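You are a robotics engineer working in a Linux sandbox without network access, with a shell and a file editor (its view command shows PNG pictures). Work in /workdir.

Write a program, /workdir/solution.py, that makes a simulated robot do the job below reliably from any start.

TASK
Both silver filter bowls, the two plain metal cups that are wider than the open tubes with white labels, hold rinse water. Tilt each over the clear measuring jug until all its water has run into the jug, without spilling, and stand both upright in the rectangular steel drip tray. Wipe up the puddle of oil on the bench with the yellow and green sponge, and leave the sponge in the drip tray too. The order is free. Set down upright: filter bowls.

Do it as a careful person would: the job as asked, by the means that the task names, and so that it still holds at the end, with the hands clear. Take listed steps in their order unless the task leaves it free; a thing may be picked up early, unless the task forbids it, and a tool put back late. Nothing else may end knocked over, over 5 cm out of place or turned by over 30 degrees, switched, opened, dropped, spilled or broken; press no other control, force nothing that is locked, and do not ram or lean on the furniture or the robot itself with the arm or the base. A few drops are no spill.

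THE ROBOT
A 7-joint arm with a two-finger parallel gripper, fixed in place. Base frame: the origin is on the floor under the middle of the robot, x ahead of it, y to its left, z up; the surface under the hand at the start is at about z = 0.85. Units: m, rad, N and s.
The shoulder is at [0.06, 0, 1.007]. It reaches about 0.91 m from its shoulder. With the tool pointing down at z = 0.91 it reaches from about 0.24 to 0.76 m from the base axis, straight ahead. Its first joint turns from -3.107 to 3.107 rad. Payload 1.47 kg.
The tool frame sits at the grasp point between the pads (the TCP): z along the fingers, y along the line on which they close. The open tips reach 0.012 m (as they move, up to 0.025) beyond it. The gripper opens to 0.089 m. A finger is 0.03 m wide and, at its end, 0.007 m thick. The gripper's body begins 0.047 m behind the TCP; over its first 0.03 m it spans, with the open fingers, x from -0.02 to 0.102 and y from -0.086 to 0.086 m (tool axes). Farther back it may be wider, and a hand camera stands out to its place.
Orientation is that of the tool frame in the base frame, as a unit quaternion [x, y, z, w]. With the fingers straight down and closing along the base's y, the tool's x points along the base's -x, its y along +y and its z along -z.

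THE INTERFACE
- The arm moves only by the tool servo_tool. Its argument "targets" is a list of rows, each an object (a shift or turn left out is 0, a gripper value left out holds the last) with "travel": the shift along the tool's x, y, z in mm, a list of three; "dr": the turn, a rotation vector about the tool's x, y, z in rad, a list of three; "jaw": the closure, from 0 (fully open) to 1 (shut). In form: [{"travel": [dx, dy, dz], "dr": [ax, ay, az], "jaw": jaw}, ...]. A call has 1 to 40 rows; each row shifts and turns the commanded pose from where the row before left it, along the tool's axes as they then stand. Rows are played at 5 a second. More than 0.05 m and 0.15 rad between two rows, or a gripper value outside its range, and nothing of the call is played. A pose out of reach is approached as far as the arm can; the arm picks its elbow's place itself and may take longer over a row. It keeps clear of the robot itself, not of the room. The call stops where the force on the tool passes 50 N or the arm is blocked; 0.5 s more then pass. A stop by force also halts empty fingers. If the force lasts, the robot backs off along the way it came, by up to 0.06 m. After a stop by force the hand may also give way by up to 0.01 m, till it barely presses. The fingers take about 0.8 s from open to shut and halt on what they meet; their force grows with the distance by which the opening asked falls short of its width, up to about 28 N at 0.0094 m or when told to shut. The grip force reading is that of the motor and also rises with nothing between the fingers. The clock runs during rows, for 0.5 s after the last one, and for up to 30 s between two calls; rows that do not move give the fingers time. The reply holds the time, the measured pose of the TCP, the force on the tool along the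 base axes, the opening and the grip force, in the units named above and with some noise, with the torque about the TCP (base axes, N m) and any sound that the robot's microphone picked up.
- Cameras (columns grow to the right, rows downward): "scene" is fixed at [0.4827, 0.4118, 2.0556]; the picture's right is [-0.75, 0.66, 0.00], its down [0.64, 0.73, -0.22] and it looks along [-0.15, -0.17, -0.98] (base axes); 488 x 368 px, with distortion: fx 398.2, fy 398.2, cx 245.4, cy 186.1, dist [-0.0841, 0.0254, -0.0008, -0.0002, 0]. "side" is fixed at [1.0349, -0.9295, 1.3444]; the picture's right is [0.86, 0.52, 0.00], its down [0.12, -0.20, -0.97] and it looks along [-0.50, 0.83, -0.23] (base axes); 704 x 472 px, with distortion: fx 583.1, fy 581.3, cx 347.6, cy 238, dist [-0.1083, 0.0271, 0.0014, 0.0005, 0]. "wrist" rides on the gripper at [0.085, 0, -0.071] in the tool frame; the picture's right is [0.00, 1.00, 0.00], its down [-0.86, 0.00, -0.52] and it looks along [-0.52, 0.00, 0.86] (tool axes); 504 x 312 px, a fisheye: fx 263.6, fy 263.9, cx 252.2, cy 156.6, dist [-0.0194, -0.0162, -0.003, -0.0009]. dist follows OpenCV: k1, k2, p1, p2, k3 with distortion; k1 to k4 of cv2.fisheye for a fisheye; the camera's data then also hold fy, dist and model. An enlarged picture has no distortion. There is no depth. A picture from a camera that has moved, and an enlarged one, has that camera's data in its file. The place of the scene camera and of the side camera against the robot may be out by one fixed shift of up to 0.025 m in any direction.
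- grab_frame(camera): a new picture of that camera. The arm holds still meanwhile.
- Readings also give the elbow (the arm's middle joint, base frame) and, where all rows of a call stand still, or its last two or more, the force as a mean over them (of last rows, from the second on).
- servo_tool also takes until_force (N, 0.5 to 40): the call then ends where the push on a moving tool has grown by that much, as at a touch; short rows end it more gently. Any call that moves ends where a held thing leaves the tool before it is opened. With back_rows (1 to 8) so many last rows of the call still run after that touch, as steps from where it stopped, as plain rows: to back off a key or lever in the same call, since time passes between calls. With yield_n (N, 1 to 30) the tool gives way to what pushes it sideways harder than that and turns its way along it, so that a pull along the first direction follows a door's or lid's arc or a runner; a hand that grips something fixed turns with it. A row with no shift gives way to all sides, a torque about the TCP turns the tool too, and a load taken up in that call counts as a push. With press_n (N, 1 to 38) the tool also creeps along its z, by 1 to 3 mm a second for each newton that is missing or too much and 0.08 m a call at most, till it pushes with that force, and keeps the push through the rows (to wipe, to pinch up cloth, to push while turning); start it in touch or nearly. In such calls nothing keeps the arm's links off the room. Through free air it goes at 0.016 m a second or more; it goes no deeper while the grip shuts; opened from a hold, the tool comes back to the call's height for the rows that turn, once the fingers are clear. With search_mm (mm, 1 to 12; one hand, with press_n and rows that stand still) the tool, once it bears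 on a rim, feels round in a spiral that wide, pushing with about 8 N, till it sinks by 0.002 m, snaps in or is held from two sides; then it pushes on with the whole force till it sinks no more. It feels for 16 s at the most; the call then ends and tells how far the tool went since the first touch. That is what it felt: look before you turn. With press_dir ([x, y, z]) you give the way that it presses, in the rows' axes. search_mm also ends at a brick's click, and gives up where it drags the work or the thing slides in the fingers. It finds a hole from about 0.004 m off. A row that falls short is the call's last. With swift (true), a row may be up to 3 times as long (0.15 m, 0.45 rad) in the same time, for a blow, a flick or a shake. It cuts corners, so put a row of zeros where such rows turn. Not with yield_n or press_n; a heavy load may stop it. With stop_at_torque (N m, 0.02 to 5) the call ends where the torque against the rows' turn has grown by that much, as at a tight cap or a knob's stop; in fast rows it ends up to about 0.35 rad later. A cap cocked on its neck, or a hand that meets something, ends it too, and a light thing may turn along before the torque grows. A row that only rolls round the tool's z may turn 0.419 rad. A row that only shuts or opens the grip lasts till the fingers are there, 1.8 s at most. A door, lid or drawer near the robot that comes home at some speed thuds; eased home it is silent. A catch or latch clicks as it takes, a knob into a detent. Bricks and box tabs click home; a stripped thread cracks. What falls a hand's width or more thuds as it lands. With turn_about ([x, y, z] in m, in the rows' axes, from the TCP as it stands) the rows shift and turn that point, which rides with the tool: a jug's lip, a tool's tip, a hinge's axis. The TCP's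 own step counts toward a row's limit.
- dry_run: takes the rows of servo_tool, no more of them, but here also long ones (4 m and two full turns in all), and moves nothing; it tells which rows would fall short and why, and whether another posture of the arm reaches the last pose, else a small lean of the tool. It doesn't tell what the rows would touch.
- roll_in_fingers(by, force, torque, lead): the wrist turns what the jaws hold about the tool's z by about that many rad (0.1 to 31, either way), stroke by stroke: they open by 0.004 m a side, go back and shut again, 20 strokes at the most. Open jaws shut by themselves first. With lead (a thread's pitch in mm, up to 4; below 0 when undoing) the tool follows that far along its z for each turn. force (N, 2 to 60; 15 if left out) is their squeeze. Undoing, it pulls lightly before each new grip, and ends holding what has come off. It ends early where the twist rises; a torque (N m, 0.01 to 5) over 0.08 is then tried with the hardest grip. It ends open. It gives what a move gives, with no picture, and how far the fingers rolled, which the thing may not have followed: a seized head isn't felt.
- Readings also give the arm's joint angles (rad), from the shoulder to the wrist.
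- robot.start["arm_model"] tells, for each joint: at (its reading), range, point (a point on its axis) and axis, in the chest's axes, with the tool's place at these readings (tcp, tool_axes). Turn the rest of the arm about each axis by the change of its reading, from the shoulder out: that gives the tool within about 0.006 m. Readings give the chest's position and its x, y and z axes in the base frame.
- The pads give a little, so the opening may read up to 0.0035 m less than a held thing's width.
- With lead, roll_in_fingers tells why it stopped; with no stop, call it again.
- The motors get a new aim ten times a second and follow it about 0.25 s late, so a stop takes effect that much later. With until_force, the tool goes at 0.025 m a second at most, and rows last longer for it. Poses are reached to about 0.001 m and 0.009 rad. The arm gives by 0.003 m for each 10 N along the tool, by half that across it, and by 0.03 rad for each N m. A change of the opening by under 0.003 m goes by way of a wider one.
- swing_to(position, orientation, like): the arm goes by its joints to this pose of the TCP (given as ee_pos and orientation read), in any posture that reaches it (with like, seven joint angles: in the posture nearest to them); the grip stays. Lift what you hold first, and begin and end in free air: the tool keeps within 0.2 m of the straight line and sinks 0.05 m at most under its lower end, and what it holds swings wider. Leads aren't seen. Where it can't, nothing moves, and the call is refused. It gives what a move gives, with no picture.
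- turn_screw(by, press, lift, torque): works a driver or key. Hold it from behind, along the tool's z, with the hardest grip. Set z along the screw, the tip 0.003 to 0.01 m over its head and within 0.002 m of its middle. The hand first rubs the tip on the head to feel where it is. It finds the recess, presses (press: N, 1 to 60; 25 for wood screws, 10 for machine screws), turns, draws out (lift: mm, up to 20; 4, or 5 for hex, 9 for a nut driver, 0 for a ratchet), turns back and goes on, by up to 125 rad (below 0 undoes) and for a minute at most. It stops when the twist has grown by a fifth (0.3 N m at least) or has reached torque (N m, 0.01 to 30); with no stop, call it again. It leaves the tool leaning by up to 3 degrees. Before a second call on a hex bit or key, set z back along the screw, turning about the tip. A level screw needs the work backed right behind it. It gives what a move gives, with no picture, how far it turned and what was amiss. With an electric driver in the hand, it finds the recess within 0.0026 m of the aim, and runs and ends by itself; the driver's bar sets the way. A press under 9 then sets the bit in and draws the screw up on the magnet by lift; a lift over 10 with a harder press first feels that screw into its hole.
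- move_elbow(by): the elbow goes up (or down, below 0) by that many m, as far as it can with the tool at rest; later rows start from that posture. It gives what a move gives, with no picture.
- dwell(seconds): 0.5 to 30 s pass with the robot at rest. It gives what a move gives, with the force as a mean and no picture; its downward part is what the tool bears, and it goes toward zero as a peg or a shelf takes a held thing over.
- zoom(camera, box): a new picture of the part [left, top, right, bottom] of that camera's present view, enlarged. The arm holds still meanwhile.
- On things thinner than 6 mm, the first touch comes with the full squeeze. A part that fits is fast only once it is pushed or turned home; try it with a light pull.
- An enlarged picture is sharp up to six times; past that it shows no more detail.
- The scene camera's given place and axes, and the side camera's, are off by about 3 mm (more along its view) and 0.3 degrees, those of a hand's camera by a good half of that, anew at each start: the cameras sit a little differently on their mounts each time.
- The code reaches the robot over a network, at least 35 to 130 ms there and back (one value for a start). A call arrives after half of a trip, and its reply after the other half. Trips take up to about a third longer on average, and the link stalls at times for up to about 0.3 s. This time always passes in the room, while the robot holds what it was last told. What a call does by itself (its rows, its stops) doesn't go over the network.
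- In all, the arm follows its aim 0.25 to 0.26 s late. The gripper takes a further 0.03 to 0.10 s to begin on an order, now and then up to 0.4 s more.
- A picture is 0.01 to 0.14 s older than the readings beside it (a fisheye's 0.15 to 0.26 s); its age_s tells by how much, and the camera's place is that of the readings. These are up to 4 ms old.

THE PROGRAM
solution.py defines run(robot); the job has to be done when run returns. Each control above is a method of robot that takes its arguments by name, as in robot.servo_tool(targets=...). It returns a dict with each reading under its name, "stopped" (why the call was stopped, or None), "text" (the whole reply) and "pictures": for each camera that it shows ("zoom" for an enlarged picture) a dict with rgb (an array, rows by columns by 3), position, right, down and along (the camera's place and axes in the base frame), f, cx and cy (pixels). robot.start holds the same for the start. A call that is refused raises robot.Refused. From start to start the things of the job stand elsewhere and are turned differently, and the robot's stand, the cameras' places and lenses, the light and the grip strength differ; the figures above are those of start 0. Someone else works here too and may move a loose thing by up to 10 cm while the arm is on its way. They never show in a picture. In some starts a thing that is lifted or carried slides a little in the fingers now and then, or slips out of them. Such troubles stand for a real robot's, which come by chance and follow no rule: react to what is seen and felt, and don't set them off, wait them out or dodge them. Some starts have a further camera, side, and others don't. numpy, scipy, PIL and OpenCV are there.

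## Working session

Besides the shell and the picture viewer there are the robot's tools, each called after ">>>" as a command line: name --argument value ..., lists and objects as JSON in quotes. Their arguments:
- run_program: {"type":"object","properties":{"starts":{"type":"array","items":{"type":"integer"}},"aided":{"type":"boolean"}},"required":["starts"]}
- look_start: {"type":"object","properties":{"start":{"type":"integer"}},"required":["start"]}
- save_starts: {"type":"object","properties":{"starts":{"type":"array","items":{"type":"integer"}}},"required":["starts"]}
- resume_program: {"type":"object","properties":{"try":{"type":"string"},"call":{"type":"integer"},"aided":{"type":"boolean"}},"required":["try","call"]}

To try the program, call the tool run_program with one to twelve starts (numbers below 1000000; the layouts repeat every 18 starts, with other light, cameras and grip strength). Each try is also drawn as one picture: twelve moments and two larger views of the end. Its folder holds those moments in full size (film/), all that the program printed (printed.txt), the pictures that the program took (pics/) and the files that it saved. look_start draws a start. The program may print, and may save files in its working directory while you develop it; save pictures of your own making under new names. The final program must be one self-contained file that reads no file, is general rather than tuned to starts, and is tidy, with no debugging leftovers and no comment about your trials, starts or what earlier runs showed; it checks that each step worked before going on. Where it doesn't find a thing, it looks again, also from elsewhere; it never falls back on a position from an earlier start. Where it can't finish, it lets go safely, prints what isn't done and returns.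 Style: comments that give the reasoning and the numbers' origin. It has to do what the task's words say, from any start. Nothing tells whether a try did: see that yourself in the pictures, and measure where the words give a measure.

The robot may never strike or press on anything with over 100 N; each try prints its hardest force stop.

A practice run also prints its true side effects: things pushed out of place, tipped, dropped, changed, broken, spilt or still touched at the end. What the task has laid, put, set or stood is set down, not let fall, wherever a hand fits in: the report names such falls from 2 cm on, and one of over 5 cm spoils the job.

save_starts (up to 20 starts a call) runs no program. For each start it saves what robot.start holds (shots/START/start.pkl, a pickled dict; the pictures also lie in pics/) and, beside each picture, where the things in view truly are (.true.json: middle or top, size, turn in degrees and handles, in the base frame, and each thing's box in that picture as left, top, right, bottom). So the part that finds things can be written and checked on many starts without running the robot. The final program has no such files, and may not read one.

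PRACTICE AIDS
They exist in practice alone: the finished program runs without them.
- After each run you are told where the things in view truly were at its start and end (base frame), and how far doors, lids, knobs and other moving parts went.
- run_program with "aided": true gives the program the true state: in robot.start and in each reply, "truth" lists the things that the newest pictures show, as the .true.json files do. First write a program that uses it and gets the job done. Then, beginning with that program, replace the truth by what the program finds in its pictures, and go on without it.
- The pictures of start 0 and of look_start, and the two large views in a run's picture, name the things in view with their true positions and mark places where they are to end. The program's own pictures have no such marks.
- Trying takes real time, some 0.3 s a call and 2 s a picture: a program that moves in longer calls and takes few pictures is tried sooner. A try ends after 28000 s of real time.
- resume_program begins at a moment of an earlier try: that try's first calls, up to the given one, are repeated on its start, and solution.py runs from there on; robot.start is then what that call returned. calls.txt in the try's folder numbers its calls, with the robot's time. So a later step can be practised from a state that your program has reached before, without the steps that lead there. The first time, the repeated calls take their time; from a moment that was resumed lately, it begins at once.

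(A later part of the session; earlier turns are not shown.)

```bash
cd /workdir && cat src/60_job.py; cat dev/aided.py; cat dev/build.py
```

```text
# ---------------------------------------------------------------- the job

MOST_WIPES = 4
MOST_SETBACKS = 8       # troubles in a row, with no step finished between them


class NoWay(Trouble):
    """None of the motions that were tried on the model is clear."""


class Job:
    def __init__(self, robot):
        self.robot, self.hand = robot, Hand(robot)
        self.things = []
        self.puddle, self.oil = None, np.zeros((0, 2))
        self.hold = self.origin = None      # how a thing is held, and where it was taken
        self.wipes = self.setbacks = self.setbacks_in_hold = 0
        self.dice = np.random.default_rng(0)

    def all(self, kind):
        return [t for t in self.things if t.kind == kind]

    def one(self, kind):
        if not self.all(kind):
            raise Trouble(f"the {kind} isn't found")
        return self.all(kind)[0]

    def without(self, thing):
        return [t for t in self.things if t is not thing]

    def waiting(self, kind):
        """Those of this kind that are still outside the tray."""
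        return [t for t in self.all(kind) if not in_tray(t, self.one("tray"))]

    # ------------------------------------------------------------ choosing and making moves

    def spheres(self, opening):
        held = self.hold.spheres() if self.hold else np.zeros((0, 4))
        return np.r_[hand_spheres(opening), held]

    def rate(self, options, things=None, opening=None, travel=True):
        """The cost of each option: a list of poses, the first reached round the base."""
        here = self.hand.pose
        paths = [[here] + (arc(here, poses[0]) + poses[1:] if travel else poses)
                 for poses in options]
        return self.hand.arm.rate(self.hand.joints, paths, ARC_LEGS if travel else 0,
                                  self.spheres(opening or self.hand.opening),
                                  solids(self.things if things is None else things))

    def choose(self, costs, purpose):
        """The cheapest option; after repeated setbacks another good one, to get out of a rut."""
        if not np.isfinite(np.min(costs)):
            raise NoWay(f"there is no clear way to {purpose}")
        return np.argmin(costs + self.dice.uniform(0, max(self.setbacks - 1, 0), len(costs)))

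    def travel(self, pose):
        # 0.1 m/s with a load: a sudden stop then raises a bowl's water by some 6 mm only.
        speed = dict(step=0.02, turn=0.1) if self.hold else dict(step=0.04, turn=0.14)
        self.hand.travel(pose, **speed)

    def feel_through(self, *poses):
        """Down among the things, any of which may have been moved: a touch stops the hand."""
        self.hand.go(poses, step=0.02, until_force=4)

    def withdraw(self):
        """Up to cruising height by the clearest way; failing one, straight up."""
        here = self.hand.pose
        if here[2] > CRUISE - 0.005:
            return
        options = []
        for back in (0, 0.02, 0.05):
            for up in (0.16, 0.1, 0.05):
                high = shifted(here, up=min(up, CRUISE - here[2]), back=back)
                options.append([shifted(here, up=0.4 * back, back=back), high, gate(high)])
        self.hand.go(options[self.rate(options, travel=False).argmin()], step=0.02)

    # ------------------------------------------------------------ looking

    def view(self):
        """A picture from the hand's camera, the fingers and what they hold masked."""
        self.hand.settle()
        view = View(self.robot.grab_frame(camera="wrist")["pictures"]["wrist"])
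        spheres = np.delete(self.spheres(self.hand.opening), np.s_[18:31], 0)
        place, axes = self.hand.measured()
        view.hide(place + spheres[:, :3] @ axes.T, 1.4 * spheres[:, 3])
        return view

    def looking_dip(self, dip):
        """The nearest dip at which a held thing leans by 25 degrees at most, half of what the
        water in a bowl allows."""
        return self.hold.dip + np.clip(dip - self.hold.dip, -rad(25), rad(25)) if self.hold else dip

    def sweep(self, between):
        """Views of all that the arm can reach, each place from several sides. They are taken
        from 0.1 m over the tallest thing; with between, from halfway between the usual places."""
        # Radius, bearing and dip; farther out on the right, lest the elbow meet the mast.
        stations = [(0.38, 80, 72), (0.36, 55, 72), (0.4, 30, 72), (0.47, 5, 72), (0.52, -20, 68),
                    (0.58, -20, 42), (0.54, 5, 40), (0.52, 30, 40), (0.5, 55, 40), (0.5, 80, 40)]
        if polar(self.hand.pose)[1] < rad(30):
            stations = stations[4::-1] + stations[:4:-1]
        if between:
            stations = np.add(stations[1:], stations[:-1]) / 2
        views = []
        self.hand.move([shifted(self.hand.pose, up=max(1.22 - self.hand.pose[2], 0))], step=0.02)
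        for radius, bearing, dip in stations:
            yaw = rad(bearing)
            pose = np.r_[SHOULDER[:2] + radius * heading(yaw), 1.24, yaw,
                         self.looking_dip(rad(dip)), 0]
            if not views and not self.hold:
                self.hand.swing_square(pose)
            self.travel(pose)
            views.append(self.view())
        return views

    def look_round(self, xy, count):
        """Views from so many sides, with this place in the upper part of the picture, which
        neither the fingers nor a held thing cover."""
        _, bearing = polar(xy)
        options, extra, views = [], [], []
        for turn, back, height in product(rad(np.arange(-90, 91, 30)), (0.17, 0.1, 0.03, -0.04),
                                          (1.16, 1.24)):
            place = xy - back * heading(bearing + turn)
            dip = np.arctan2(height - BENCH, back + 0.05) + rad(5)
            options.append([np.r_[place, height, bearing + turn, self.looking_dip(dip), 0]])
            extra.append(abs(turn) + 5 * abs(back - 0.15) + 5 * height
                         + 20 * max(0.42 - polar(place)[0], 0))
        for _ in range(count):
            self.travel(options[self.choose(self.rate(options) + extra, "look")][0])
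            views.append(self.view())
            apart = np.linalg.norm(np.array(options)[:, 0, :2] - self.hand.pose[:2], axis=1)
            extra = extra + 10 * np.maximum(1 - apart / 0.15, 0)
        return views

    def survey(self):
        """Finds everything anew. If something lacks, the empty hand sweeps once more."""
        wanted = Counter(bowl=2, jug=1, tray=1, sponge=1)
        wanted -= Counter([self.hold.kind] if self.hold else [])
        views = []
        for between in (False, True):
            views += self.sweep(between)
            found = find_outlined(views, find_bench(views), wanted["bowl"], self.all("tray"))
            found += find_sponge(views, Grid(*WORK_AREA, 0.003))[:wanted["sponge"]]
            if self.puddle is None:
                self.puddle = find_puddle(views)
            lacking = wanted - Counter(t.kind for t in found) or self.puddle is None
            if self.hold or not lacking:
                break
        # What isn't seen again is still kept clear of; its score of 0 marks it as unconfirmed.
        for kind in {t.kind for t in self.things}:
            seen = [t for t in found if t.kind == kind]
            known = sorted(self.all(kind),
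                           key=lambda old: min((distance(old, t) for t in seen), default=0))
            found += [replace(t, score=0) for t in known[len(seen):]]
        jugs_before, self.things = self.all("jug"), found
        for jug in self.all("jug"):
            if jugs_before and distance(jug, jugs_before[0]) < 0.012:
                jug.yaw = jugs_before[0].yaw
            if jug.yaw is None and not self.hold:   # the clear handle shows only from close by
                jug.yaw = find_handle(views + self.look_round(jug.xy, 3), jug)
        if self.puddle is not None and not self.hold:
            self.look_for_oil(views)

    def look_for_oil(self, views):
        """Notes the oil at the puddle's place, and as far round it as wiping may push it."""
        patches = find_oil(views, Grid(self.puddle, 0.09, 0.002))
        hidden = [self.oil[box_gap(self.oil, t.xy, t.yaw, SPONGE_HALF) < 0.01]
                  for t in self.all("sponge")]
        self.oil = np.concatenate([np.zeros((0, 2))] + patches + hidden)

    def confirm(self, thing, matches, within):
        """Takes over the best match of a fresh look. If it is farther off than within, the
        motion that was chosen no longer holds."""
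        if not matches or matches[0].score < 0.52:
            raise Trouble(f"the {thing.kind} isn't seen at its place")
        shift = distance(thing, matches[0])
        thing.xy, thing.yaw = matches[0].xy, matches[0].yaw
        if shift > within:
            raise Trouble(f"the {thing.kind} is {shift:.3f} m from where it was")

    # ------------------------------------------------------------ holding and setting down

    def grip(self, thing, hold, width):
        self.hand.set_opening(width)
        self.hold, self.origin, self.things = hold, thing.xy, self.without(thing)
        self.setbacks_in_hold = 0

    def release(self):
        self.hand.set_opening(self.hold.free)
        self.hold = None

    def check_hold(self, for_use=True):
        """Makes sure that the thing is still in the hand, and fit for use. Returns the view."""
        view, kind = self.view(), self.hold.kind
        if not self.hold.follow(self.hand, view):
            self.release()
            raise Trouble(f"the {kind} has left the hand")
        if for_use and self.hold.spoilt:
            raise Trouble(f"the {kind} has slid down in the fingers")
        return view

    def touch_down(self, xy, floor, yaw):
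        """Lowers what is held till it is felt to bear, at about the height foreseen."""
        self.check_hold(for_use=False)
        down = self.hold.resting(xy, floor, yaw)
        if self.hand.pose[2] > down[2] + self.hold.slack:
            self.feel_through(shifted(down, up=self.hold.slack))
        stopped = self.hand.move([shifted(down, up=-0.012)], step=0.003, until_force=3)
        if not stopped or "as much as was asked" not in stopped:
            raise Trouble(f"no touch was felt on the way down: {stopped}")

    def leave(self, xy, floor, yaw):
        self.touch_down(xy, floor, yaw)
        self.things.append(Thing(self.hold.kind, xy, yaw, score=0))
        self.release()

    def set_down(self, places, floor):
        """Sets what is held down at the best of these places: (xy, yaw, extra cost)."""
        # Far out, the arm can't reach high over a place, and comes in on a slant.
        choices, options, extra = list(product(places, (0.16, 0.06))), [], []
        for (xy, yaw, cost), lift in choices:
            down = self.hold.resting(xy, floor, yaw)
            options.append([gate(down), shifted(down, up=lift), down])
            extra.append(cost - 3 * lift)
        costs = self.rate(options, opening=self.hold.free) + extra
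        best = self.choose(costs, f"set the {self.hold.kind} down")
        (xy, yaw, _), lift = choices[best]
        self.travel(options[best][0])
        self.check_hold(for_use=False)
        self.feel_through(*(shifted(self.hold.resting(xy, floor, yaw), up) for up in (lift, 0.04)))
        self.leave(xy, floor, yaw)

    def put_back(self):
        """Sets what is held down where it was taken; straight down, if it is still over it."""
        yaw = self.hand.pose[3]
        if np.linalg.norm((self.hold.resting(self.origin, BENCH, yaw) - self.hand.pose)[:2]) < 0.02:
            self.leave(self.origin, BENCH, yaw)
        else:
            self.withdraw()
            self.set_down([(self.origin, yaw, 0) for yaw in headings_at(self.origin)], BENCH)

    # ------------------------------------------------------------ the bowls

    def take_bowl(self, bowl):
        def way(hold, yaw):
            # The fingers come down 2 cm short of the grasp, where the bowl is narrower.
            grasp = hold.resting(bowl.xy, BENCH, yaw)
            near = shifted(grasp, back=0.02)
            return [gate(near), shifted(near, up=0.1), near, grasp, shifted(grasp, up=0.16),
                    gate(grasp)]

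        # The flatter grip later reaches farther; the steeper one passes over the neighbours.
        choices = [(BowlHold.planned(rad(dip)), yaw) for dip in (30, 45)
                   for yaw in headings_at(bowl.xy)]
        costs = self.rate([way(*c) for c in choices], self.without(bowl), FULL_OPENING)
        costs += [4 * hold.dip for hold, _ in choices]
        hold, yaw = choices[self.choose(costs, "take a bowl")]
        self.hand.set_opening(FULL_OPENING)
        self.travel(way(hold, yaw)[0])
        self.hand.go([way(hold, yaw)[1]], step=0.02)
        self.confirm(bowl, [locate([self.view()], bowl, 0.02)], within=0.015)
        for stage, within in ((2, 0.01), (3, 0.007)):
            self.feel_through(way(hold, yaw)[stage])
            self.confirm(bowl, [standing_bowl(self.view(), bowl)], within)
        self.grip(bowl, hold, BOWL_LIFT_GRIP)
        if not self.hand.squeezes or self.hand.opening > 2 * BOWL_R + 0.004:
            self.release()
            self.things.append(bowl)
            raise Trouble("the fingers did not close round the bowl")
        self.lift_bowl(way(hold, yaw)[4:])

    def lift_bowl(self, poses):
        """The first 5 mm take up the bowl's weight of about 3.7 N. If that is felt once more,
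        the bowl has slipped and been caught again: the hand stops and looks how it sits."""
        for _ in range(3):
            self.hand.go([shifted(self.hand.pose, up=0.005)])
            stopped = self.hand.move(poses, step=0.015, until_force=2.5)
            self.check_hold()
            if not stopped:
                break
        self.hand.set_opening(BOWL_POUR_GRIP)

    def pour(self):
        jug, hold, tilts = self.one("jug"), self.hold, POUR[:, 0]
        choices = list(product(headings_at(jug.xy), (1, -1)))
        options = [[hold.pouring(jug, *c, tilt) for tilt in tilts] for c in choices]
        best = self.choose(self.rate([poses + poses[-2::-1] for poses in options]), "pour")
        self.travel(options[best][0])
        self.check_hold()
        aim = replace(jug)

        def tilted(degrees):
            return [hold.pouring(aim, *choices[best], d) for d in degrees]

        try:
            self.hand.go(tilted(tilts[:3]), step=0.015, turn=0.07)
            self.confirm(jug, [locate([self.check_hold()], jug, 0.12)], within=0.016)
            aim.xy = jug.xy
            self.feel_through(*tilted(tilts[2:4]))
            # One sweep of 25 degrees a second: a slow trickle clings to the bowl's wall and
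            # drips off its foot, outside the jug.
            self.hand.go(tilted(np.linspace(tilts[3], tilts[-1], 14)[1:]), step=0.045)
            self.hand.load(3)       # time for the last drops
            weight = self.hand.load(3)
            self.check_hold(for_use=False)
            if weight > BOWL_WEIGHT + 0.6:      # the sensor's zero strays by up to 0.3 N
                raise Trouble(f"at {weight:.1f} N the bowl still holds water")
            hold.empty = True
        finally:
            now = np.degrees(abs(self.hand.pose[5]))
            self.hand.go(tilted(np.linspace(now, 0, 17)[1:]), step=0.02)

    def stand_bowl(self):
        tray = self.one("tray")
        spots, room = bowl_spots(tray, self.things, another=len(self.waiting("bowl")) > 0)
        self.set_down([(xy, yaw, -100 * r) for xy, r in zip(spots, room)
                       for yaw in headings_at(xy, 120)], TRAY_FLOOR)

    # ------------------------------------------------------------ the sponge

    def take_sponge(self):
        sponge = self.one("sponge")
        _, bearing = polar(sponge.xy)

        def way(hold, yaw, turn, aside, lift):
            yaw += wrap(sponge.yaw - yaw, np.pi) + turn
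            grasp = hold.resting(from_local([0, aside], sponge.xy, yaw), BENCH, yaw)
            high = shifted(grasp, up=0.16)
            high[:2] += (0.16 - lift) * (gate(grasp)[:2] - grasp[:2]) / 0.25
            return [gate(grasp), high, shifted(grasp, up=min(lift, 0.06)), grasp]

        # Leaning by 20 degrees, the hand later reaches some 8 cm farther into the tray. Set
        # aside, one finger keeps close to the sponge, where a neighbour leaves little room.
        choices = list(product([SpongeHold(rad(dip)) for dip in (70, 55, 85)],
                               bearing + wrap(sponge.yaw + np.array([0, np.pi]) - bearing),
                               rad([0, -12, 12]), (0, -0.006, 0.006), (0.16, 0.1, 0.04)))
        costs = self.rate([way(*c) for c in choices], self.without(sponge), SpongeHold.free)
        costs += [6 * abs(hold.dip - rad(68)) + 6 * abs(turn) + 200 * abs(aside) - 2 * lift
                  for hold, _, turn, aside, lift in choices]
        choice = choices[self.choose(costs, "take the sponge")]
        self.hand.set_opening(SpongeHold.free)
        self.travel(way(*choice)[0])
        self.feel_through(*way(*choice)[1:3])
        self.confirm(sponge, find_sponge([self.view()], Grid(sponge.xy, 0.08, 0.002)), 0.012)
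        self.feel_through(*way(*choice)[2:])
        self.grip(sponge, choice[0], SPONGE_GRIP)
        self.hand.go(way(*choice)[2::-1], step=0.02)
        self.check_hold()

    def wipe(self):
        choices, options, extra = [], [], []
        for yaw, sideways, overrun in product(headings_at(self.puddle), (1, 0),
                                              (0.025, 0.005, -0.012)):
            corners = strokes(self.oil, yaw, sideways, overrun)
            poses = [self.hold.resting(xy, BENCH, yaw) for xy in corners]
            choices.append((corners[0], BENCH, yaw))
            options.append([gate(poses[0]), shifted(poses[0], up=0.15)] + poses
                           + [shifted(poses[-1], up=0.15), gate(poses[-1])])
            extra.append(-25 * overrun - 0.5 * sideways)
        best = self.choose(self.rate(options) + extra, "wipe")
        poses = options[best]
        self.travel(poses[0])
        self.feel_through(poses[1], shifted(poses[2], up=0.06))
        self.touch_down(*choices[best])
        down = (self.hand.axes.T @ -UP).tolist()
        for pose in poses[3:-2]:
            self.hand.go([np.r_[pose[:2], self.hand.pose[2], pose[3:]]], step=0.008, press_n=4,
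                         press_dir=down)
        self.hand.go(poses[-2:], step=0.02)
        self.wipes += 1
        self.check_hold()
        self.look_for_oil(self.look_round(self.puddle, 2))

    def lay_sponge(self):
        tray, waiting, places = self.one("tray"), len(self.waiting("bowl")), []
        for xy, turn in product(tray_spots(tray, SPONGE_MARGIN), rad(np.arange(0, 360, 30))):
            _, bearing = polar(xy)
            yaw = bearing + wrap(tray.yaw + turn - bearing)
            # The bowls that are still to come should keep a choice of three roomy spots.
            _, room = bowl_spots(tray, self.things + [Thing("sponge", xy, yaw)], waiting > 1)
            places.append((xy, yaw, -100 * np.sort(room)[-3:].mean() if waiting else 0))
        self.set_down(places, TRAY_FLOOR)

    # ------------------------------------------------------------ the order of the steps

    def next_steps(self):
        """What could be done now, the best first. A bowl is always tilted over the jug before
        it goes into the tray, so those in the tray are empty."""
        if isinstance(self.hold, BowlHold):
            return [self.stand_bowl if self.hold.empty else self.pour]
        oil_left = len(self.oil) and self.wipes < MOST_WIPES
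        if self.hold:
            return [self.wipe if oil_left else self.lay_sponge]
        # The sponge is laid down most easily in the empty tray, so it goes first but for a bowl
        # that stands within a hand's breadth of it or of the oil.
        work = np.array([*self.oil, *(t.xy for t in self.all("sponge")), SHOULDER[:2]])
        steps = [(np.linalg.norm(work - t.xy, axis=1).min(), partial(self.take_bowl, t))
                 for t in self.waiting("bowl") if self.all("jug")]
        if self.waiting("sponge") or oil_left and self.all("sponge"):
            steps.append((0.13 if oil_left else np.inf, self.take_sponge))
        steps = [step for _, step in sorted(steps, key=lambda pair: pair[0])]
        # A step that has failed twice gives way to the next.
        first = self.setbacks // 2 % max(len(steps), 1)
        return steps[first:] + steps[:first]

    def do_next(self):
        """Does the first step that has a clear way; returns False if nothing is left to do."""
        steps, had_hold = self.next_steps(), bool(self.hold)
        for step in steps:
            try:
                step()
            except NoWay:
                if step is steps[-1]:
                    raise
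            else:
                if had_hold:    # merely taking a thing up finishes nothing
                    self.setbacks = self.setbacks_in_hold = 0
                self.withdraw()
                return True
        return False

    def recover(self):
        """Gets the hand clear after a trouble. What it holds is put back if it sits badly or
        the step has failed twice: the next look is then unhindered and the next grip fresh."""
        self.hand.adopt_measured()
        if self.hold:
            self.check_hold(for_use=False)
            self.setbacks_in_hold += 1
            if self.hold.spoilt or self.setbacks_in_hold % 2 == 0:
                self.put_back()
        self.withdraw()

    def work(self):
        """Step by step; a survey before each thing is taken shows what the last step achieved."""
        troubled = False
        for _ in range(60):     # some five times as many steps as the job has
            try:
                if troubled:
                    self.recover()
                if troubled or not self.hold:
                    self.survey()
                troubled = False
                if not self.do_next():
                    return
            except (Trouble, self.robot.Refused) as trouble:
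                print(f"Trouble: {trouble}")
                troubled = True
                self.setbacks += 1
                if self.setbacks > MOST_SETBACKS:
                    return

    def let_go(self):
        """Ends with the hand empty and clear: what it holds goes back, or else into the tray."""
        stow = self.stand_bowl if isinstance(self.hold, BowlHold) else self.lay_sponge
        for step in (self.put_back, stow):
            try:
                if self.hold:
                    step()
                self.withdraw()
            except (Trouble, self.robot.Refused) as trouble:
                print(f"Trouble: {trouble}")

    def undone(self):
        """The parts of the job that the last survey doesn't bear out."""
        stowed = Counter(t.kind for t in self.things for tray in self.all("tray")
                         if t.score > 0 and in_tray(t, tray))
        parts = {"both bowls emptied and standing in the tray": stowed["bowl"] == 2,
                 "the oil wiped up": self.wipes and not len(self.oil),
                 "the sponge in the tray": stowed["sponge"], "the hand empty": not self.hold}
        return [part for part, done in parts.items() if not done]


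def run(robot):
    job = Job(robot)
    job.work()
    job.let_go()
    undone = job.undone()
    print("Not done: " + "; ".join(undone) + "." if undone else "The job is done.")


# ======== development only: records, compares with the truth, never uses it
import pickle,sys,time,traceback
NAMES={'filter bowl':'bowl','measuring jug':'jug','drip tray':'tray','sponge':'sponge','filter housing':'housing','metal sleeve':'tube','steel parts dish':'dish'}
FAULTS={}
def from_truth(t):
    k=NAMES.get(t['name'])
    if not k: return None
    xy=np.array(t.get('centre',t.get('top'))[:2]);yaw=None
    if k in('jug','tray'): yaw=rad(t['yaw'])
    if k=='jug': xy=xy-0.012*heading(yaw)
    if k=='sponge':
        if 'corners' not in t: return None
        c=np.array(t['corners'])[:,:2];e=max([c[1]-c[0],c[2]-c[1]],key=np.linalg.norm);yaw=np.arctan2(e[1],e[0])
    return Thing(k,xy,yaw)
class Spy:
    def __init__(s,robot): s.robot=robot;s.start=robot.start;s.Refused=robot.Refused;s.truth=[];s.n=0;s.log=[]
    def __getattr__(s,name):
        def call(**k):
            r=getattr(s.robot,name)(**k);s.n+=1
            if 'truth' in r: s.truth=r['truth']
            s.log.append((s.n,name,{a:b for a,b in k.items() if a!='targets'},{a:b for a,b in r.items() if a!='pictures'}))
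            if 'ee_pos' in r:
                ex=[l for l in r['text'].split('\n') if l and not l.startswith(('clock','ee_pos','orient','force','mean force','wrist_t','opening','grip_f','joint','elbow','chest','stopped in row'))]
                if (ex and name!='grab_frame') or (r['stopped'] and 'as much' not in r['stopped']): print('#',s.n,name,r['clock'],r['ee_pos'],r['opening'],r['stopped'],str(ex)[:200])
            return r
        return call
_fit=fit_bowl;LASTFIT=[0]
def fit_bowl(*a):
    r=_fit(*a);LASTFIT[0]=r[2];return r
class Watched(Job):
    def __init__(s,robot):
        super().__init__(Spy(robot));s.rec=[];s.surveys=0
    def view(s):
        v=super().view()
        tag='/'.join(sys._getframe(k).f_code.co_name for k in (4,3,2,1))
        s.rec.append(dict(tag=tag,pic=v.picture,free=v.free,truth=s.robot.truth,reading={k:x for k,x in s.hand.reading.items() if k not in('pictures','truth')},n=s.robot.n,hold=s.hold and dict(vars(s.hold)),pose=s.hand.pose.copy(),things=[(t.kind,t.xy,t.yaw) for t in s.things]));return v
    def err(s,t,recs):
        c=[o for r in recs for o in map(from_truth,r['truth']) if o and o.kind==t.kind]
        if not c: return ''
        o=min(c,key=lambda o:distance(o,t));e=f'/e{1000*distance(o,t):.0f}'
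        if o.yaw is not None and t.yaw is not None: e+=f'/a{np.degrees(wrap(o.yaw-t.yaw,np.pi*(1+(t.kind=="jug")))):.0f}'
        return e
    def survey(s):
        k=len(s.rec);super().survey();s.surveys+=1
        print('survey',s.robot.n,len(s.rec)-k,' '.join(f"{t.kind[:3]}{t.score:.2f}{s.err(t,s.rec[k:])}" for t in s.things if t.kind!='tube'),'tubes',len(s.all('tube')),'oil',len(s.oil))
    def confirm(s,thing,matches,within):
        if matches: print(' confirm',s.robot.n,thing.kind,f'{matches[0].score:.2f} shift {1000*distance(thing,matches[0]):.0f}{s.err(matches[0],s.rec[-1:])}')
        super().confirm(thing,matches,within)
    def check_hold(s,for_use=True):
        h=s.hold
        try: return super().check_hold(for_use)
        finally:
            p,R=s.hand.measured();o=f' hold {s.robot.n} {sys._getframe(1).f_code.co_name} o{s.hand.opening} g{s.hand.reading["grip_force"]}'
            if h.kind=='bowl':
                o+=f' fit{LASTFIT[0]:.2f} rim{1000*h.rim@h.up:.0f} dip{np.degrees(h.dip):.0f}'
                t=min([t for t in s.robot.truth if t['name']=='filter bowl'],key=lambda t:np.linalg.norm(np.array(t['centre'])-p),default=None)
                if t: o+=f" e{np.r_[(R.T@(t['centre']-p)-(h.rim-0.06*h.up))*1000,t['tilt']-np.degrees(np.arccos(np.clip((R@h.up)[2],-1,1)))].round().astype(int)}"
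            print(o)
    def look_for_oil(s,views):
        super().look_for_oil(views)
        if s.hold: print(' oil left',len(s.oil))
    def choose(s,costs,purpose):
        i=super().choose(costs,purpose)
        if purpose!='look': print(purpose,s.robot.n,f'{costs[i]:.1f}/{np.isfinite(costs).sum()}')
        return i
def run(robot):
    real=sys.stdout;sys.stdout=open('out.txt','w',buffering=1)
    j=globals().get('Faulty',Watched)(robot)
    try:
        j.work();j.let_go();u=j.undone();print('END',u,j.hand.reading['clock']);print(u or 'done',file=real)
    finally: pickle.dump(j.rec,open('rec.pkl','wb'));pickle.dump(j.robot.log,open('log.pkl','wb'))
"""Concatenates src/*.py into solution.py (plus extra files), and checks for unused names."""
import ast, glob, re, sys
parts = [open(f).read().strip("\n") for f in sorted(glob.glob("/workdir/src/*.py"))]
text = "\n\n\n".join(parts) + "\n"
tree = ast.parse(text)
defined = []
for node in ast.walk(tree):
    if isinstance(node, (ast.FunctionDef, ast.ClassDef)):
        defined.append(node.name)
    elif isinstance(node, (ast.Import, ast.ImportFrom)):
        defined += [a.asname or a.name for a in node.names]
for node in tree.body:
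    if isinstance(node, ast.Assign):
        defined += [n.id for t in node.targets for n in ast.walk(t) if isinstance(n, ast.Name)]
used = {n.id for n in ast.walk(tree) if isinstance(n, ast.Name) and isinstance(n.ctx, ast.Load)}
used |= {n.attr for n in ast.walk(tree) if isinstance(n, ast.Attribute)}
print("unused:", [d for d in defined if d not in used and not d.startswith("__") and d != "run"])
for f in ast.walk(tree):
    if isinstance(f, ast.FunctionDef):
        stored = {n.id for n in ast.walk(f) if isinstance(n, ast.Name) and isinstance(n.ctx, ast.Store)}
        stored |= {a.arg for a in f.args.args}
        loaded = {n.id for n in ast.walk(f) if isinstance(n, ast.Name) and isinstance(n.ctx, ast.Load)}
        left = stored - loaded - {"_", "self"}
        if left:
            print("unused locals in", f.name, left)
for k, line in enumerate(text.splitlines(), 1):
    if len(line) > 100 or line != line.rstrip():
        print("line", k, len(line), line)
for extra in sys.argv[1:]:
    text += "\n\n" + open(extra).read()
open("/workdir/solution.py", "w").write(text)
print(len(text.splitlines()), "lines")
```

```bash
cd /workdir && python dev/build.py dev/aided.py
```

```text
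unused: []
1505 lines
```

>>> run_program --starts '[97,95,72,85,89,96]' --aided true

```text
start 97: the program ran to its end; ended at 545 s after 360 calls; force stops 0; side effects: none; picture: runs/032_start97/film.png
truly, at the start (base frame, m): filter bowl middle [0.376, 0.12, 0.91], turned -25.0 degrees; measuring jug middle [0.541, 0.032, 0.922], turned 45.0 degrees; drip tray top [0.755, -0.225, 0.854], turned 155.0 degrees; filter bowl middle [0.269, 0.269, 0.91], turned -174.0 degrees; sponge middle [0.541, 0.411, 0.866]
truly, at the end (base frame, m): filter bowl middle [0.859, -0.221, 0.914], turned 38.0 degrees; measuring jug middle [0.541, 0.032, 0.922], turned 45.0 degrees; drip tray top [0.755, -0.225, 0.854], turned 155.0 degrees; filter bowl middle [0.699, -0.143, 0.914], turned 63.0 degrees; sponge middle [0.723, -0.221, 0.87]; drip tray middle [0.755, -0.225, 0.875], turned 155.0 degrees
truly, parts that move: tare key slides from 0 (shut) to 2 (open) mm: -0 at the start, -0 to -0 on the way, -0 at the end; ultrasonic bath timer knob turns from 0 (shut) to 270 (open) degrees: 0 at the start, 0 to 0 on the way, 0 at the end; ultrasonic bath power button slides from 0 (shut) to 2 (open) mm: -0 at the start, -0 to -0 on the way, -0 at the end; sander trigger turns from 0 (shut) to 6 (open) degrees: -0 at the start, -0 to -0 on the way, -0 at the end
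done

start 95: the program ran to its end; ended at 545 s after 346 calls; force stops 0; side effects: none; picture: runs/032_start95/film.png
truly, at the start (base frame, m): filter bowl middle [0.254, 0.219, 0.91], turned -89.0 degrees; measuring jug middle [0.443, 0.029, 0.922], turned 44.0 degrees; drip tray top [0.695, -0.261, 0.854], turned 120.0 degrees; filter bowl middle [0.138, 0.303, 0.91], turned -28.0 degrees; sponge middle [0.587, 0.309, 0.866]
truly, at the end (base frame, m): filter bowl middle [0.776, -0.312, 0.914], turned 124.0 degrees; measuring jug middle [0.443, 0.029, 0.922], turned 44.0 degrees; drip tray top [0.695, -0.261, 0.854], turned 120.0 degrees; filter bowl middle [0.612, -0.203, 0.914], turned 35.0 degrees; sponge middle [0.683, -0.267, 0.87]; drip tray middle [0.695, -0.261, 0.875], turned 120.0 degrees; metal sleeve middle [0.796, -0.032, 0.905], turned -33.0 degrees
truly, parts that move: tare key slides from 0 (shut) to 2 (open) mm: -0 at the start, -0 to -0 on the way, -0 at the end; ultrasonic bath timer knob turns from 0 (shut) to 270 (open) degrees: 0 at the start, 0 to 0 on the way, 0 at the end; sander trigger turns from 0 (shut) to 6 (open) degrees: -0 at the start, -0 to -0 on the way, -0 at the end
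done

start 72: the program ran to its end; ended at 525 s after 324 calls; force stops 0; side effects: none; picture: runs/032_start72/film.png
truly, at the start (base frame, m): filter bowl middle [0.285, 0.412, 0.91], turned 42.0 degrees; measuring jug middle [0.354, 0.184, 0.922], turned 48.0 degrees; drip tray top [0.578, -0.066, 0.854], turned 45.0 degrees; filter bowl middle [0.073, 0.368, 0.91], turned -14.0 degrees; sponge middle [0.52, 0.481, 0.866]
truly, at the end (base frame, m): filter bowl middle [0.487, -0.097, 0.914], turned -77.0 degrees; measuring jug middle [0.354, 0.184, 0.922], turned 48.0 degrees; drip tray top [0.578, -0.066, 0.854], turned 45.0 degrees; filter bowl middle [0.673, -0.039, 0.914], turned -168.0 degrees; sponge middle [0.571, -0.058, 0.87]; drip tray middle [0.578, -0.066, 0.875], turned 45.0 degrees
truly, parts that move: tare key slides from 0 (shut) to 2 (open) mm: -0 at the start, -0 to -0 on the way, -0 at the end; ultrasonic bath power button slides from 0 (shut) to 2 (open) mm: -0 at the start, -0 to -0 on the way, -0 at the end; ultrasonic bath timer knob turns from 0 (shut) to 270 (open) degrees: 0 at the start, 0 to 0 on the way, 0 at the end
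done

start 85: the program ran to its end; ended at 545 s after 340 calls; force stops 0; side effects: none; picture: runs/032_start85/film.png
truly, at the start (base frame, m): filter bowl middle [0.411, 0.238, 0.91], turned -175.0 degrees; measuring jug middle [0.484, 0.041, 0.922], turned -22.0 degrees; drip tray top [0.75, -0.191, 0.854], turned -42.0 degrees; filter bowl middle [0.254, 0.347, 0.91], turned 21.0 degrees; sponge middle [0.474, 0.361, 0.866]
truly, at the end (base frame, m): filter bowl middle [0.804, -0.175, 0.914], turned -20.0 degrees; measuring jug middle [0.484, 0.041, 0.922], turned -22.0 degrees; drip tray top [0.75, -0.191, 0.854], turned -42.0 degrees; filter bowl middle [0.788, -0.281, 0.914], turned -105.0 degrees; sponge middle [0.705, -0.164, 0.87]; drip tray middle [0.75, -0.191, 0.875], turned -42.0 degrees
truly, parts that move: tare key slides from 0 (shut) to 2 (open) mm: -0 at the start, -0 to -0 on the way, -0 at the end; sander trigger turns from 0 (shut) to 6 (open) degrees: -0 at the start, -0 to -0 on the way, -0 at the end; ultrasonic bath power button slides from 0 (shut) to 2 (open) mm: -0 at the start, -0 to -0 on the way, -0 at the end; ultrasonic bath timer knob turns from 0 (shut) to 270 (open) degrees: 0 at the start, 0 to 0 on the way, 0 at the end
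done

start 89: the program ran to its end; ended at 542 s after 388 calls; force stops 0; side effects: bowl tipped; spilled 136 ml or g; bowl was dropped, not set down; something was spilt; filter bowl was let fall 14 cm into its place; picture: runs/032_start89/film.png
truly, at the start (base frame, m): filter bowl middle [0.303, 0.142, 0.91], turned 149.0 degrees; measuring jug middle [0.456, 0.06, 0.922], turned -49.0 degrees; drip tray top [0.674, -0.102, 0.854], turned 134.0 degrees; filter bowl middle [0.159, 0.424, 0.91], turned 152.0 degrees; sponge middle [0.403, 0.431, 0.866]
truly, at the end (base frame, m): filter bowl middle [0.391, 0.179, 0.886], turned 112.0 degrees; measuring jug middle [0.456, 0.06, 0.922], turned -49.0 degrees; drip tray top [0.674, -0.102, 0.854], turned 134.0 degrees; filter bowl middle [0.765, -0.133, 0.914], turned 23.0 degrees; sponge middle [0.661, -0.11, 0.87]; drip tray middle [0.674, -0.102, 0.875], turned 134.0 degrees; metal sleeve middle [0.795, 0.039, 0.905], turned -33.0 degrees; filter housing middle [0.7, 0.227, 0.995], turned -41.0 degrees; metal sleeve middle [0.902, 0.018, 0.905], turned -43.0 degrees
truly, parts that move: tare key slides from 0 (shut) to 2 (open) mm: -0 at the start, -0 to -0 on the way, -0 at the end; ultrasonic bath power button slides from 0 (shut) to 2 (open) mm: -0 at the start, -0 to -0 on the way, -0 at the end; ultrasonic bath timer knob turns from 0 (shut) to 270 (open) degrees: 0 at the start, 0 to 0 on the way, 0 at the end; sander trigger turns from 0 (shut) to 6 (open) degrees: -0 at the start, -0 to -0 on the way, -0 at the end
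['both bowls emptied and standing in the tray']

start 96: the program ran to its end; ended at 530 s after 334 calls; force stops 0; side effects: none; picture: runs/032_start96/film.png
truly, at the start (base frame, m): filter bowl middle [0.414, 0.123, 0.91], turned -161.0 degrees; measuring jug middle [0.557, -0.022, 0.922], turned 61.0 degrees; drip tray top [0.754, -0.214, 0.854], turned -134.0 degrees; filter bowl middle [0.331, 0.308, 0.91], turned 23.0 degrees; sponge middle [0.53, 0.406, 0.866]; nut middle [0.426, 0.482, 0.868], turned -5.0 degrees
truly, at the end (base frame, m): filter bowl middle [0.727, -0.307, 0.914], turned -115.0 degrees; measuring jug middle [0.557, -0.022, 0.922], turned 61.0 degrees; drip tray top [0.754, -0.214, 0.854], turned -134.0 degrees; filter bowl middle [0.777, -0.12, 0.914], turned -81.0 degrees; sponge middle [0.744, -0.206, 0.87]; drip tray middle [0.754, -0.214, 0.875], turned -134.0 degrees
truly, parts that move: tare key slides from 0 (shut) to 2 (open) mm: -0 at the start, -0 to -0 on the way, -0 at the end; ultrasonic bath power button slides from 0 (shut) to 2 (open) mm: -0 at the start, -0 to -0 on the way, -0 at the end; ultrasonic bath timer knob turns from 0 (shut) to 270 (open) degrees: 0 at the start, 0 to 0 on the way, 0 at the end; sander trigger turns from 0 (shut) to 6 (open) degrees: -0 at the start, -0 to -0 on the way, -0 at the end
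done
```

```bash
cd /workdir; for s in 97 95 72 85 96; do echo == $s; grep -E "Trouble|hold|END" runs/032_start$s/out.txt | cut -c1-150 | head -30; done; echo == 89; cat runs/032_start89/out.txt | cut -c1-220
```

```text
== 97
 hold 86 take_sponge o0.0475 g5.2
 hold 90 touch_down o0.0475 g5.0
 hold 102 wipe o0.0471 g5.4
 hold 131 set_down o0.0471 g5.4
 hold 134 touch_down o0.0471 g5.5
 hold 203 lift_bowl o0.0727 g16.9 fit1.04 rim35 dip30 e[-3  0  3  0]
 hold 207 pour o0.0727 g27.6 fit1.29 rim34 dip30 e[-2  1  3  1]
 hold 210 pour o0.0727 g27.9 fit0.92 rim33 dip30 e[-2  0  3  0]
 hold 216 pour o0.0727 g27.2 fit1.22 rim34 dip30 e[-3  0  3  1]
 hold 224 set_down o0.0727 g27.2 fit1.56 rim34 dip30 e[-2  0  3  0]
 hold 227 touch_down o0.0724 g25.5 fit1.29 rim32 dip30 e[-1  0  3  1]
 hold 291 lift_bowl o0.0728 g16.5 fit0.92 rim33 dip30 e[-3  0  1  0]
 hold 298 pour o0.073 g28.1 fit1.27 rim28 dip30 e[-3 -1  3  1]
 hold 301 pour o0.073 g27.6 fit0.96 rim28 dip30 e[-2  0  2  0]
 hold 307 pour o0.073 g27.1 fit1.00 rim27 dip30 e[-2  0  2  0]
 hold 311 set_down o0.073 g27.1 fit0.97 rim26 dip30 e[-2  0  0  1]
 hold 314 touch_down o0.073 g27.9 fit1.31 rim27 dip30 e[-2  0  3  1]
END [] 544.7
== 95
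 hold 82 take_sponge o0.0477 g5.0
 hold 86 touch_down o0.0477 g4.8
 hold 98 wipe o0.0477 g5.3
 hold 113 set_down o0.0477 g5.1
 hold 116 touch_down o0.0477 g4.8
 hold 184 lift_bowl o0.0714 g9.1 fit1.23 rim31 dip30 e[-1  0 -1  0]
 hold 188 pour o0.0714 g27.9 fit1.26 rim31 dip30 e[-1  0 -1  0]
 hold 191 pour o0.0714 g27.4 fit1.09 rim31 dip30 e[-2  1 -1  0]
 hold 197 pour o0.0714 g26.9 fit1.12 rim30 dip30 e[-1  0 -1  0]
 hold 201 set_down o0.0714 g26.8 fit1.10 rim31 dip30 e[-1  0 -1  0]
 hold 204 touch_down o0.0714 g27.5 fit1.39 rim31 dip30 e[-1  0 -1  0]
 hold 269 lift_bowl o0.0724 g13.8 fit0.75 rim30 dip30 e[-1  0 -5  0]
 hold 276 pour o0.0724 g28.1 fit1.00 rim32 dip25 e[ 1  0  0 -4]
 hold 279 pour o0.0724 g27.4 fit1.07 rim32 dip25 e[1 0 4 0]
 hold 285 pour o0.072 g25.6 fit1.13 rim32 dip31 e[-1  1  0 -1]
 hold 301 set_down o0.0718 g23.8 fit1.05 rim31 dip31 e[-1  0 -2  1]
 hold 304 touch_down o0.0718 g24.6 fit1.07 rim31 dip31 e[-1  0 -3  1]
END [] 544.7
== 72
 hold 74 take_sponge o0.0481 g5.5
 hold 78 touch_down o0.0481 g4.7
 hold 90 wipe o0.048 g5.2
 hold 110 set_down o0.048 g5.0
 hold 113 touch_down o0.048 g5.0
 hold 170 lift_bowl o0.0719 g9.8 fit1.23 rim32 dip30 e[0 0 3 0]
 hold 174 pour o0.0719 g25.3 fit1.20 rim32 dip30 e[-1  0  2  0]
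 hold 177 pour o0.0719 g25.4 fit1.06 rim32 dip30 e[-1  0  2  0]
 hold 183 pour o0.0719 g24.8 fit1.18 rim32 dip30 e[0 0 2 0]
 hold 187 set_down o0.0719 g25.5 fit1.39 rim32 dip30 e[-1  0  2  0]
 hold 190 touch_down o0.0712 g23.8 fit1.32 rim31 dip30 e[-1  0  2  1]
 hold 261 lift_bowl o0.0728 g13.5 fit1.11 rim32 dip30 e[-1  0  2  0]
 hold 265 pour o0.0728 g25.8 fit1.33 rim32 dip30 e[0 0 2 0]
 hold 268 pour o0.0728 g25.6 fit1.16 rim32 dip30 e[-1  0  3  0]
 hold 274 pour o0.0728 g25.0 fit1.06 rim33 dip30 e[-1  0  2  0]
 hold 278 set_down o0.0728 g25.0 fit1.34 rim32 dip30 e[0 0 3 0]
 hold 281 touch_down o0.0728 g25.1 fit1.21 rim31 dip30 e[1 0 2 0]
END [] 524.7
== 85
 hold 82 lift_bowl o0.0728 g16.5 fit1.08 rim31 dip45 e[-1  0  1  0]
 hold 91 pour o0.0728 g27.8 fit0.97 rim31 dip45 e[-2  0  1  0]
 hold 94 pour o0.0728 g27.1 fit0.96 rim32 dip45 e[-2  0  1  0]
 hold 100 pour o0.0722 g26.2 fit1.04 rim31 dip45 e[-1  0  1  0]
 hold 114 set_down o0.0716 g23.8 fit1.04 rim31 dip45 e[-2  0  1  0]
 hold 117 touch_down o0.0716 g24.3 fit0.93 rim31 dip45 e[0 0 1 0]
 hold 171 take_sponge o0.0472 g4.5
 hold 175 touch_down o0.0472 g5.0
 hold 187 wipe o0.0469 g5.2
 hold 205 set_down o0.0468 g4.6
 hold 208 touch_down o0.0468 g4.4
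 hold 269 lift_bowl o0.0711 g10.7 fit1.14 rim30 dip30 e[-1 -1  1  0]
 hold 275 pour o0.0711 g27.7 fit1.26 rim31 dip30 e[-1  0  0  0]
 hold 278 pour o0.0711 g27.5 fit1.17 rim30 dip30 e[-2  0  0  0]
 hold 284 pour o0.0711 g27.5 fit1.13 rim30 dip30 e[-2  0  1  0]
 hold 291 set_down o0.0711 g27.4 fit1.43 rim29 dip30 e[-1  0  1  2]
 hold 294 touch_down o0.0711 g27.7 fit1.15 rim28 dip30 e[0 0 0 2]
END [] 544.6
== 96
 hold 81 take_sponge o0.0476 g4.8
 hold 85 touch_down o0.0476 g5.3
 hold 97 wipe o0.0477 g5.1
 hold 109 set_down o0.0477 g5.3
 hold 112 touch_down o0.0477 g5.6
 hold 179 lift_bowl o0.0727 g12.6 fit1.03 rim32 dip30 e[-3  0 -3  0]
 hold 183 pour o0.0727 g27.8 fit0.74 rim29 dip25 e[-1  0 -6 -5]
 hold 186 pour o0.0727 g27.7 fit1.07 rim33 dip30 e[-4  0 -3  0]
 hold 192 pour o0.0727 g26.8 fit1.25 rim32 dip30 e[-3  0 -2  0]
 hold 199 set_down o0.0727 g26.4 fit1.36 rim32 dip30 e[-3  0 -2  0]
 hold 202 touch_down o0.0727 g27.0 fit1.55 rim33 dip30 e[-4  0 -3  0]
 hold 266 lift_bowl o0.0729 g13.4 fit1.16 rim33 dip30 e[-2  0 -1  0]
 hold 273 pour o0.0729 g27.8 fit1.13 rim33 dip30 e[-2  0 -2  0]
 hold 276 pour o0.0729 g27.9 fit1.04 rim33 dip30 e[-2  0 -1  0]
 hold 282 pour o0.0729 g26.9 fit1.19 rim33 dip30 e[-3  0 -1  0]
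 hold 286 set_down o0.0729 g26.9 fit1.48 rim33 dip30 e[-3  0 -1  0]
 hold 289 touch_down o0.0729 g27.5 fit1.57 rim33 dip30 e[-3  0 -1  0]
END [] 529.5
== 89
survey 68 13 tra1.01/e6/a0 hou0.87/e4 dis0.70/e1 bow0.70/e6 bow0.60/e5 jug0.68/e2/a-1 spo0.93/e3/a1 tubes 3 oil 1176
take the sponge 68 0.0/162
 confirm 76 sponge 0.93 shift 3/e3/a-0
 hold 81 take_sponge o0.0477 g4.7
wipe 81 -0.8/118
 hold 85 touch_down o0.0477 g5.1
 hold 97 wipe o0.0474 g5.0
 oil left 0
set the sponge down 109 -16.3/444
 hold 119 set_down o0.0474 g5.1
 hold 122 touch_down o0.0474 g4.5
survey 164 10 tra1.01/e4/a0 hou0.86/e5 dis0.70/e1 bow0.72/e4 bow0.53/e5 jug0.70/e2/a-1 spo0.94/e4/a-0 tubes 3 oil 0
take a bowl 164 2.6/17
 confirm 181 bowl 0.87 shift 2/e4
 confirm 184 bowl 1.20 shift 2/e2
 confirm 187 bowl 1.07 shift 0/e2
# 190 servo_tool 270.7 [0.2982, 0.1504, 1.0696] 0.0743 stopped in row 10: the force on the tool changed by as much as was asked; the commanded pose now lies on the row's line, as far along as the tool got ['heard: thud']
 hold 193 lift_bowl o0.0889 g0.0 fit1.07 rim31 dip30 e[-140  -96   67   89]
Trouble: the bowl has left the hand
survey 271 19 tra1.04/e4/a0 hou0.95/e4 dis0.66/e1 bow0.69/e6 jug0.67/e2/a-1 spo0.94/e4/a-0 tubes 3 oil 0
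take a bowl 271 2.4/31
 confirm 279 bowl 0.89 shift 6/e1
 confirm 282 bowl 1.09 shift 2/e1
 confirm 285 bowl 0.98 shift 0/e1
 hold 290 lift_bowl o0.073 g13.5 fit1.26 rim29 dip30 e[2 0 0 0]
pour 291 2.0/9
 hold 295 pour o0.073 g22.3 fit1.52 rim29 dip30 e[3 0 0 0]
 hold 298 pour o0.073 g22.3 fit1.10 rim30 dip30 e[2 0 0 0]
 confirm 298 jug 0.88 shift 2/e4/a-1
 hold 304 pour o0.073 g22.4 fit1.18 rim30 dip30 e[2 0 0 0]
set the bowl down 305 -13.3/124
 hold 308 set_down o0.0726 g21.5 fit1.30 rim29 dip30 e[3 0 0 0]
 hold 311 touch_down o0.0726 g21.8 fit1.55 rim29 dip30 e[3 0 0 1]
survey 388 19 tra0.92/e6/a0 hou0.94/e5 dis0.67/e1 bow0.77/e4 jug0.59/e2/a-1 spo0.97/e5/a-0 tubes 3 oil 0
END ['both bowls emptied and standing in the tray'] 541.9
```

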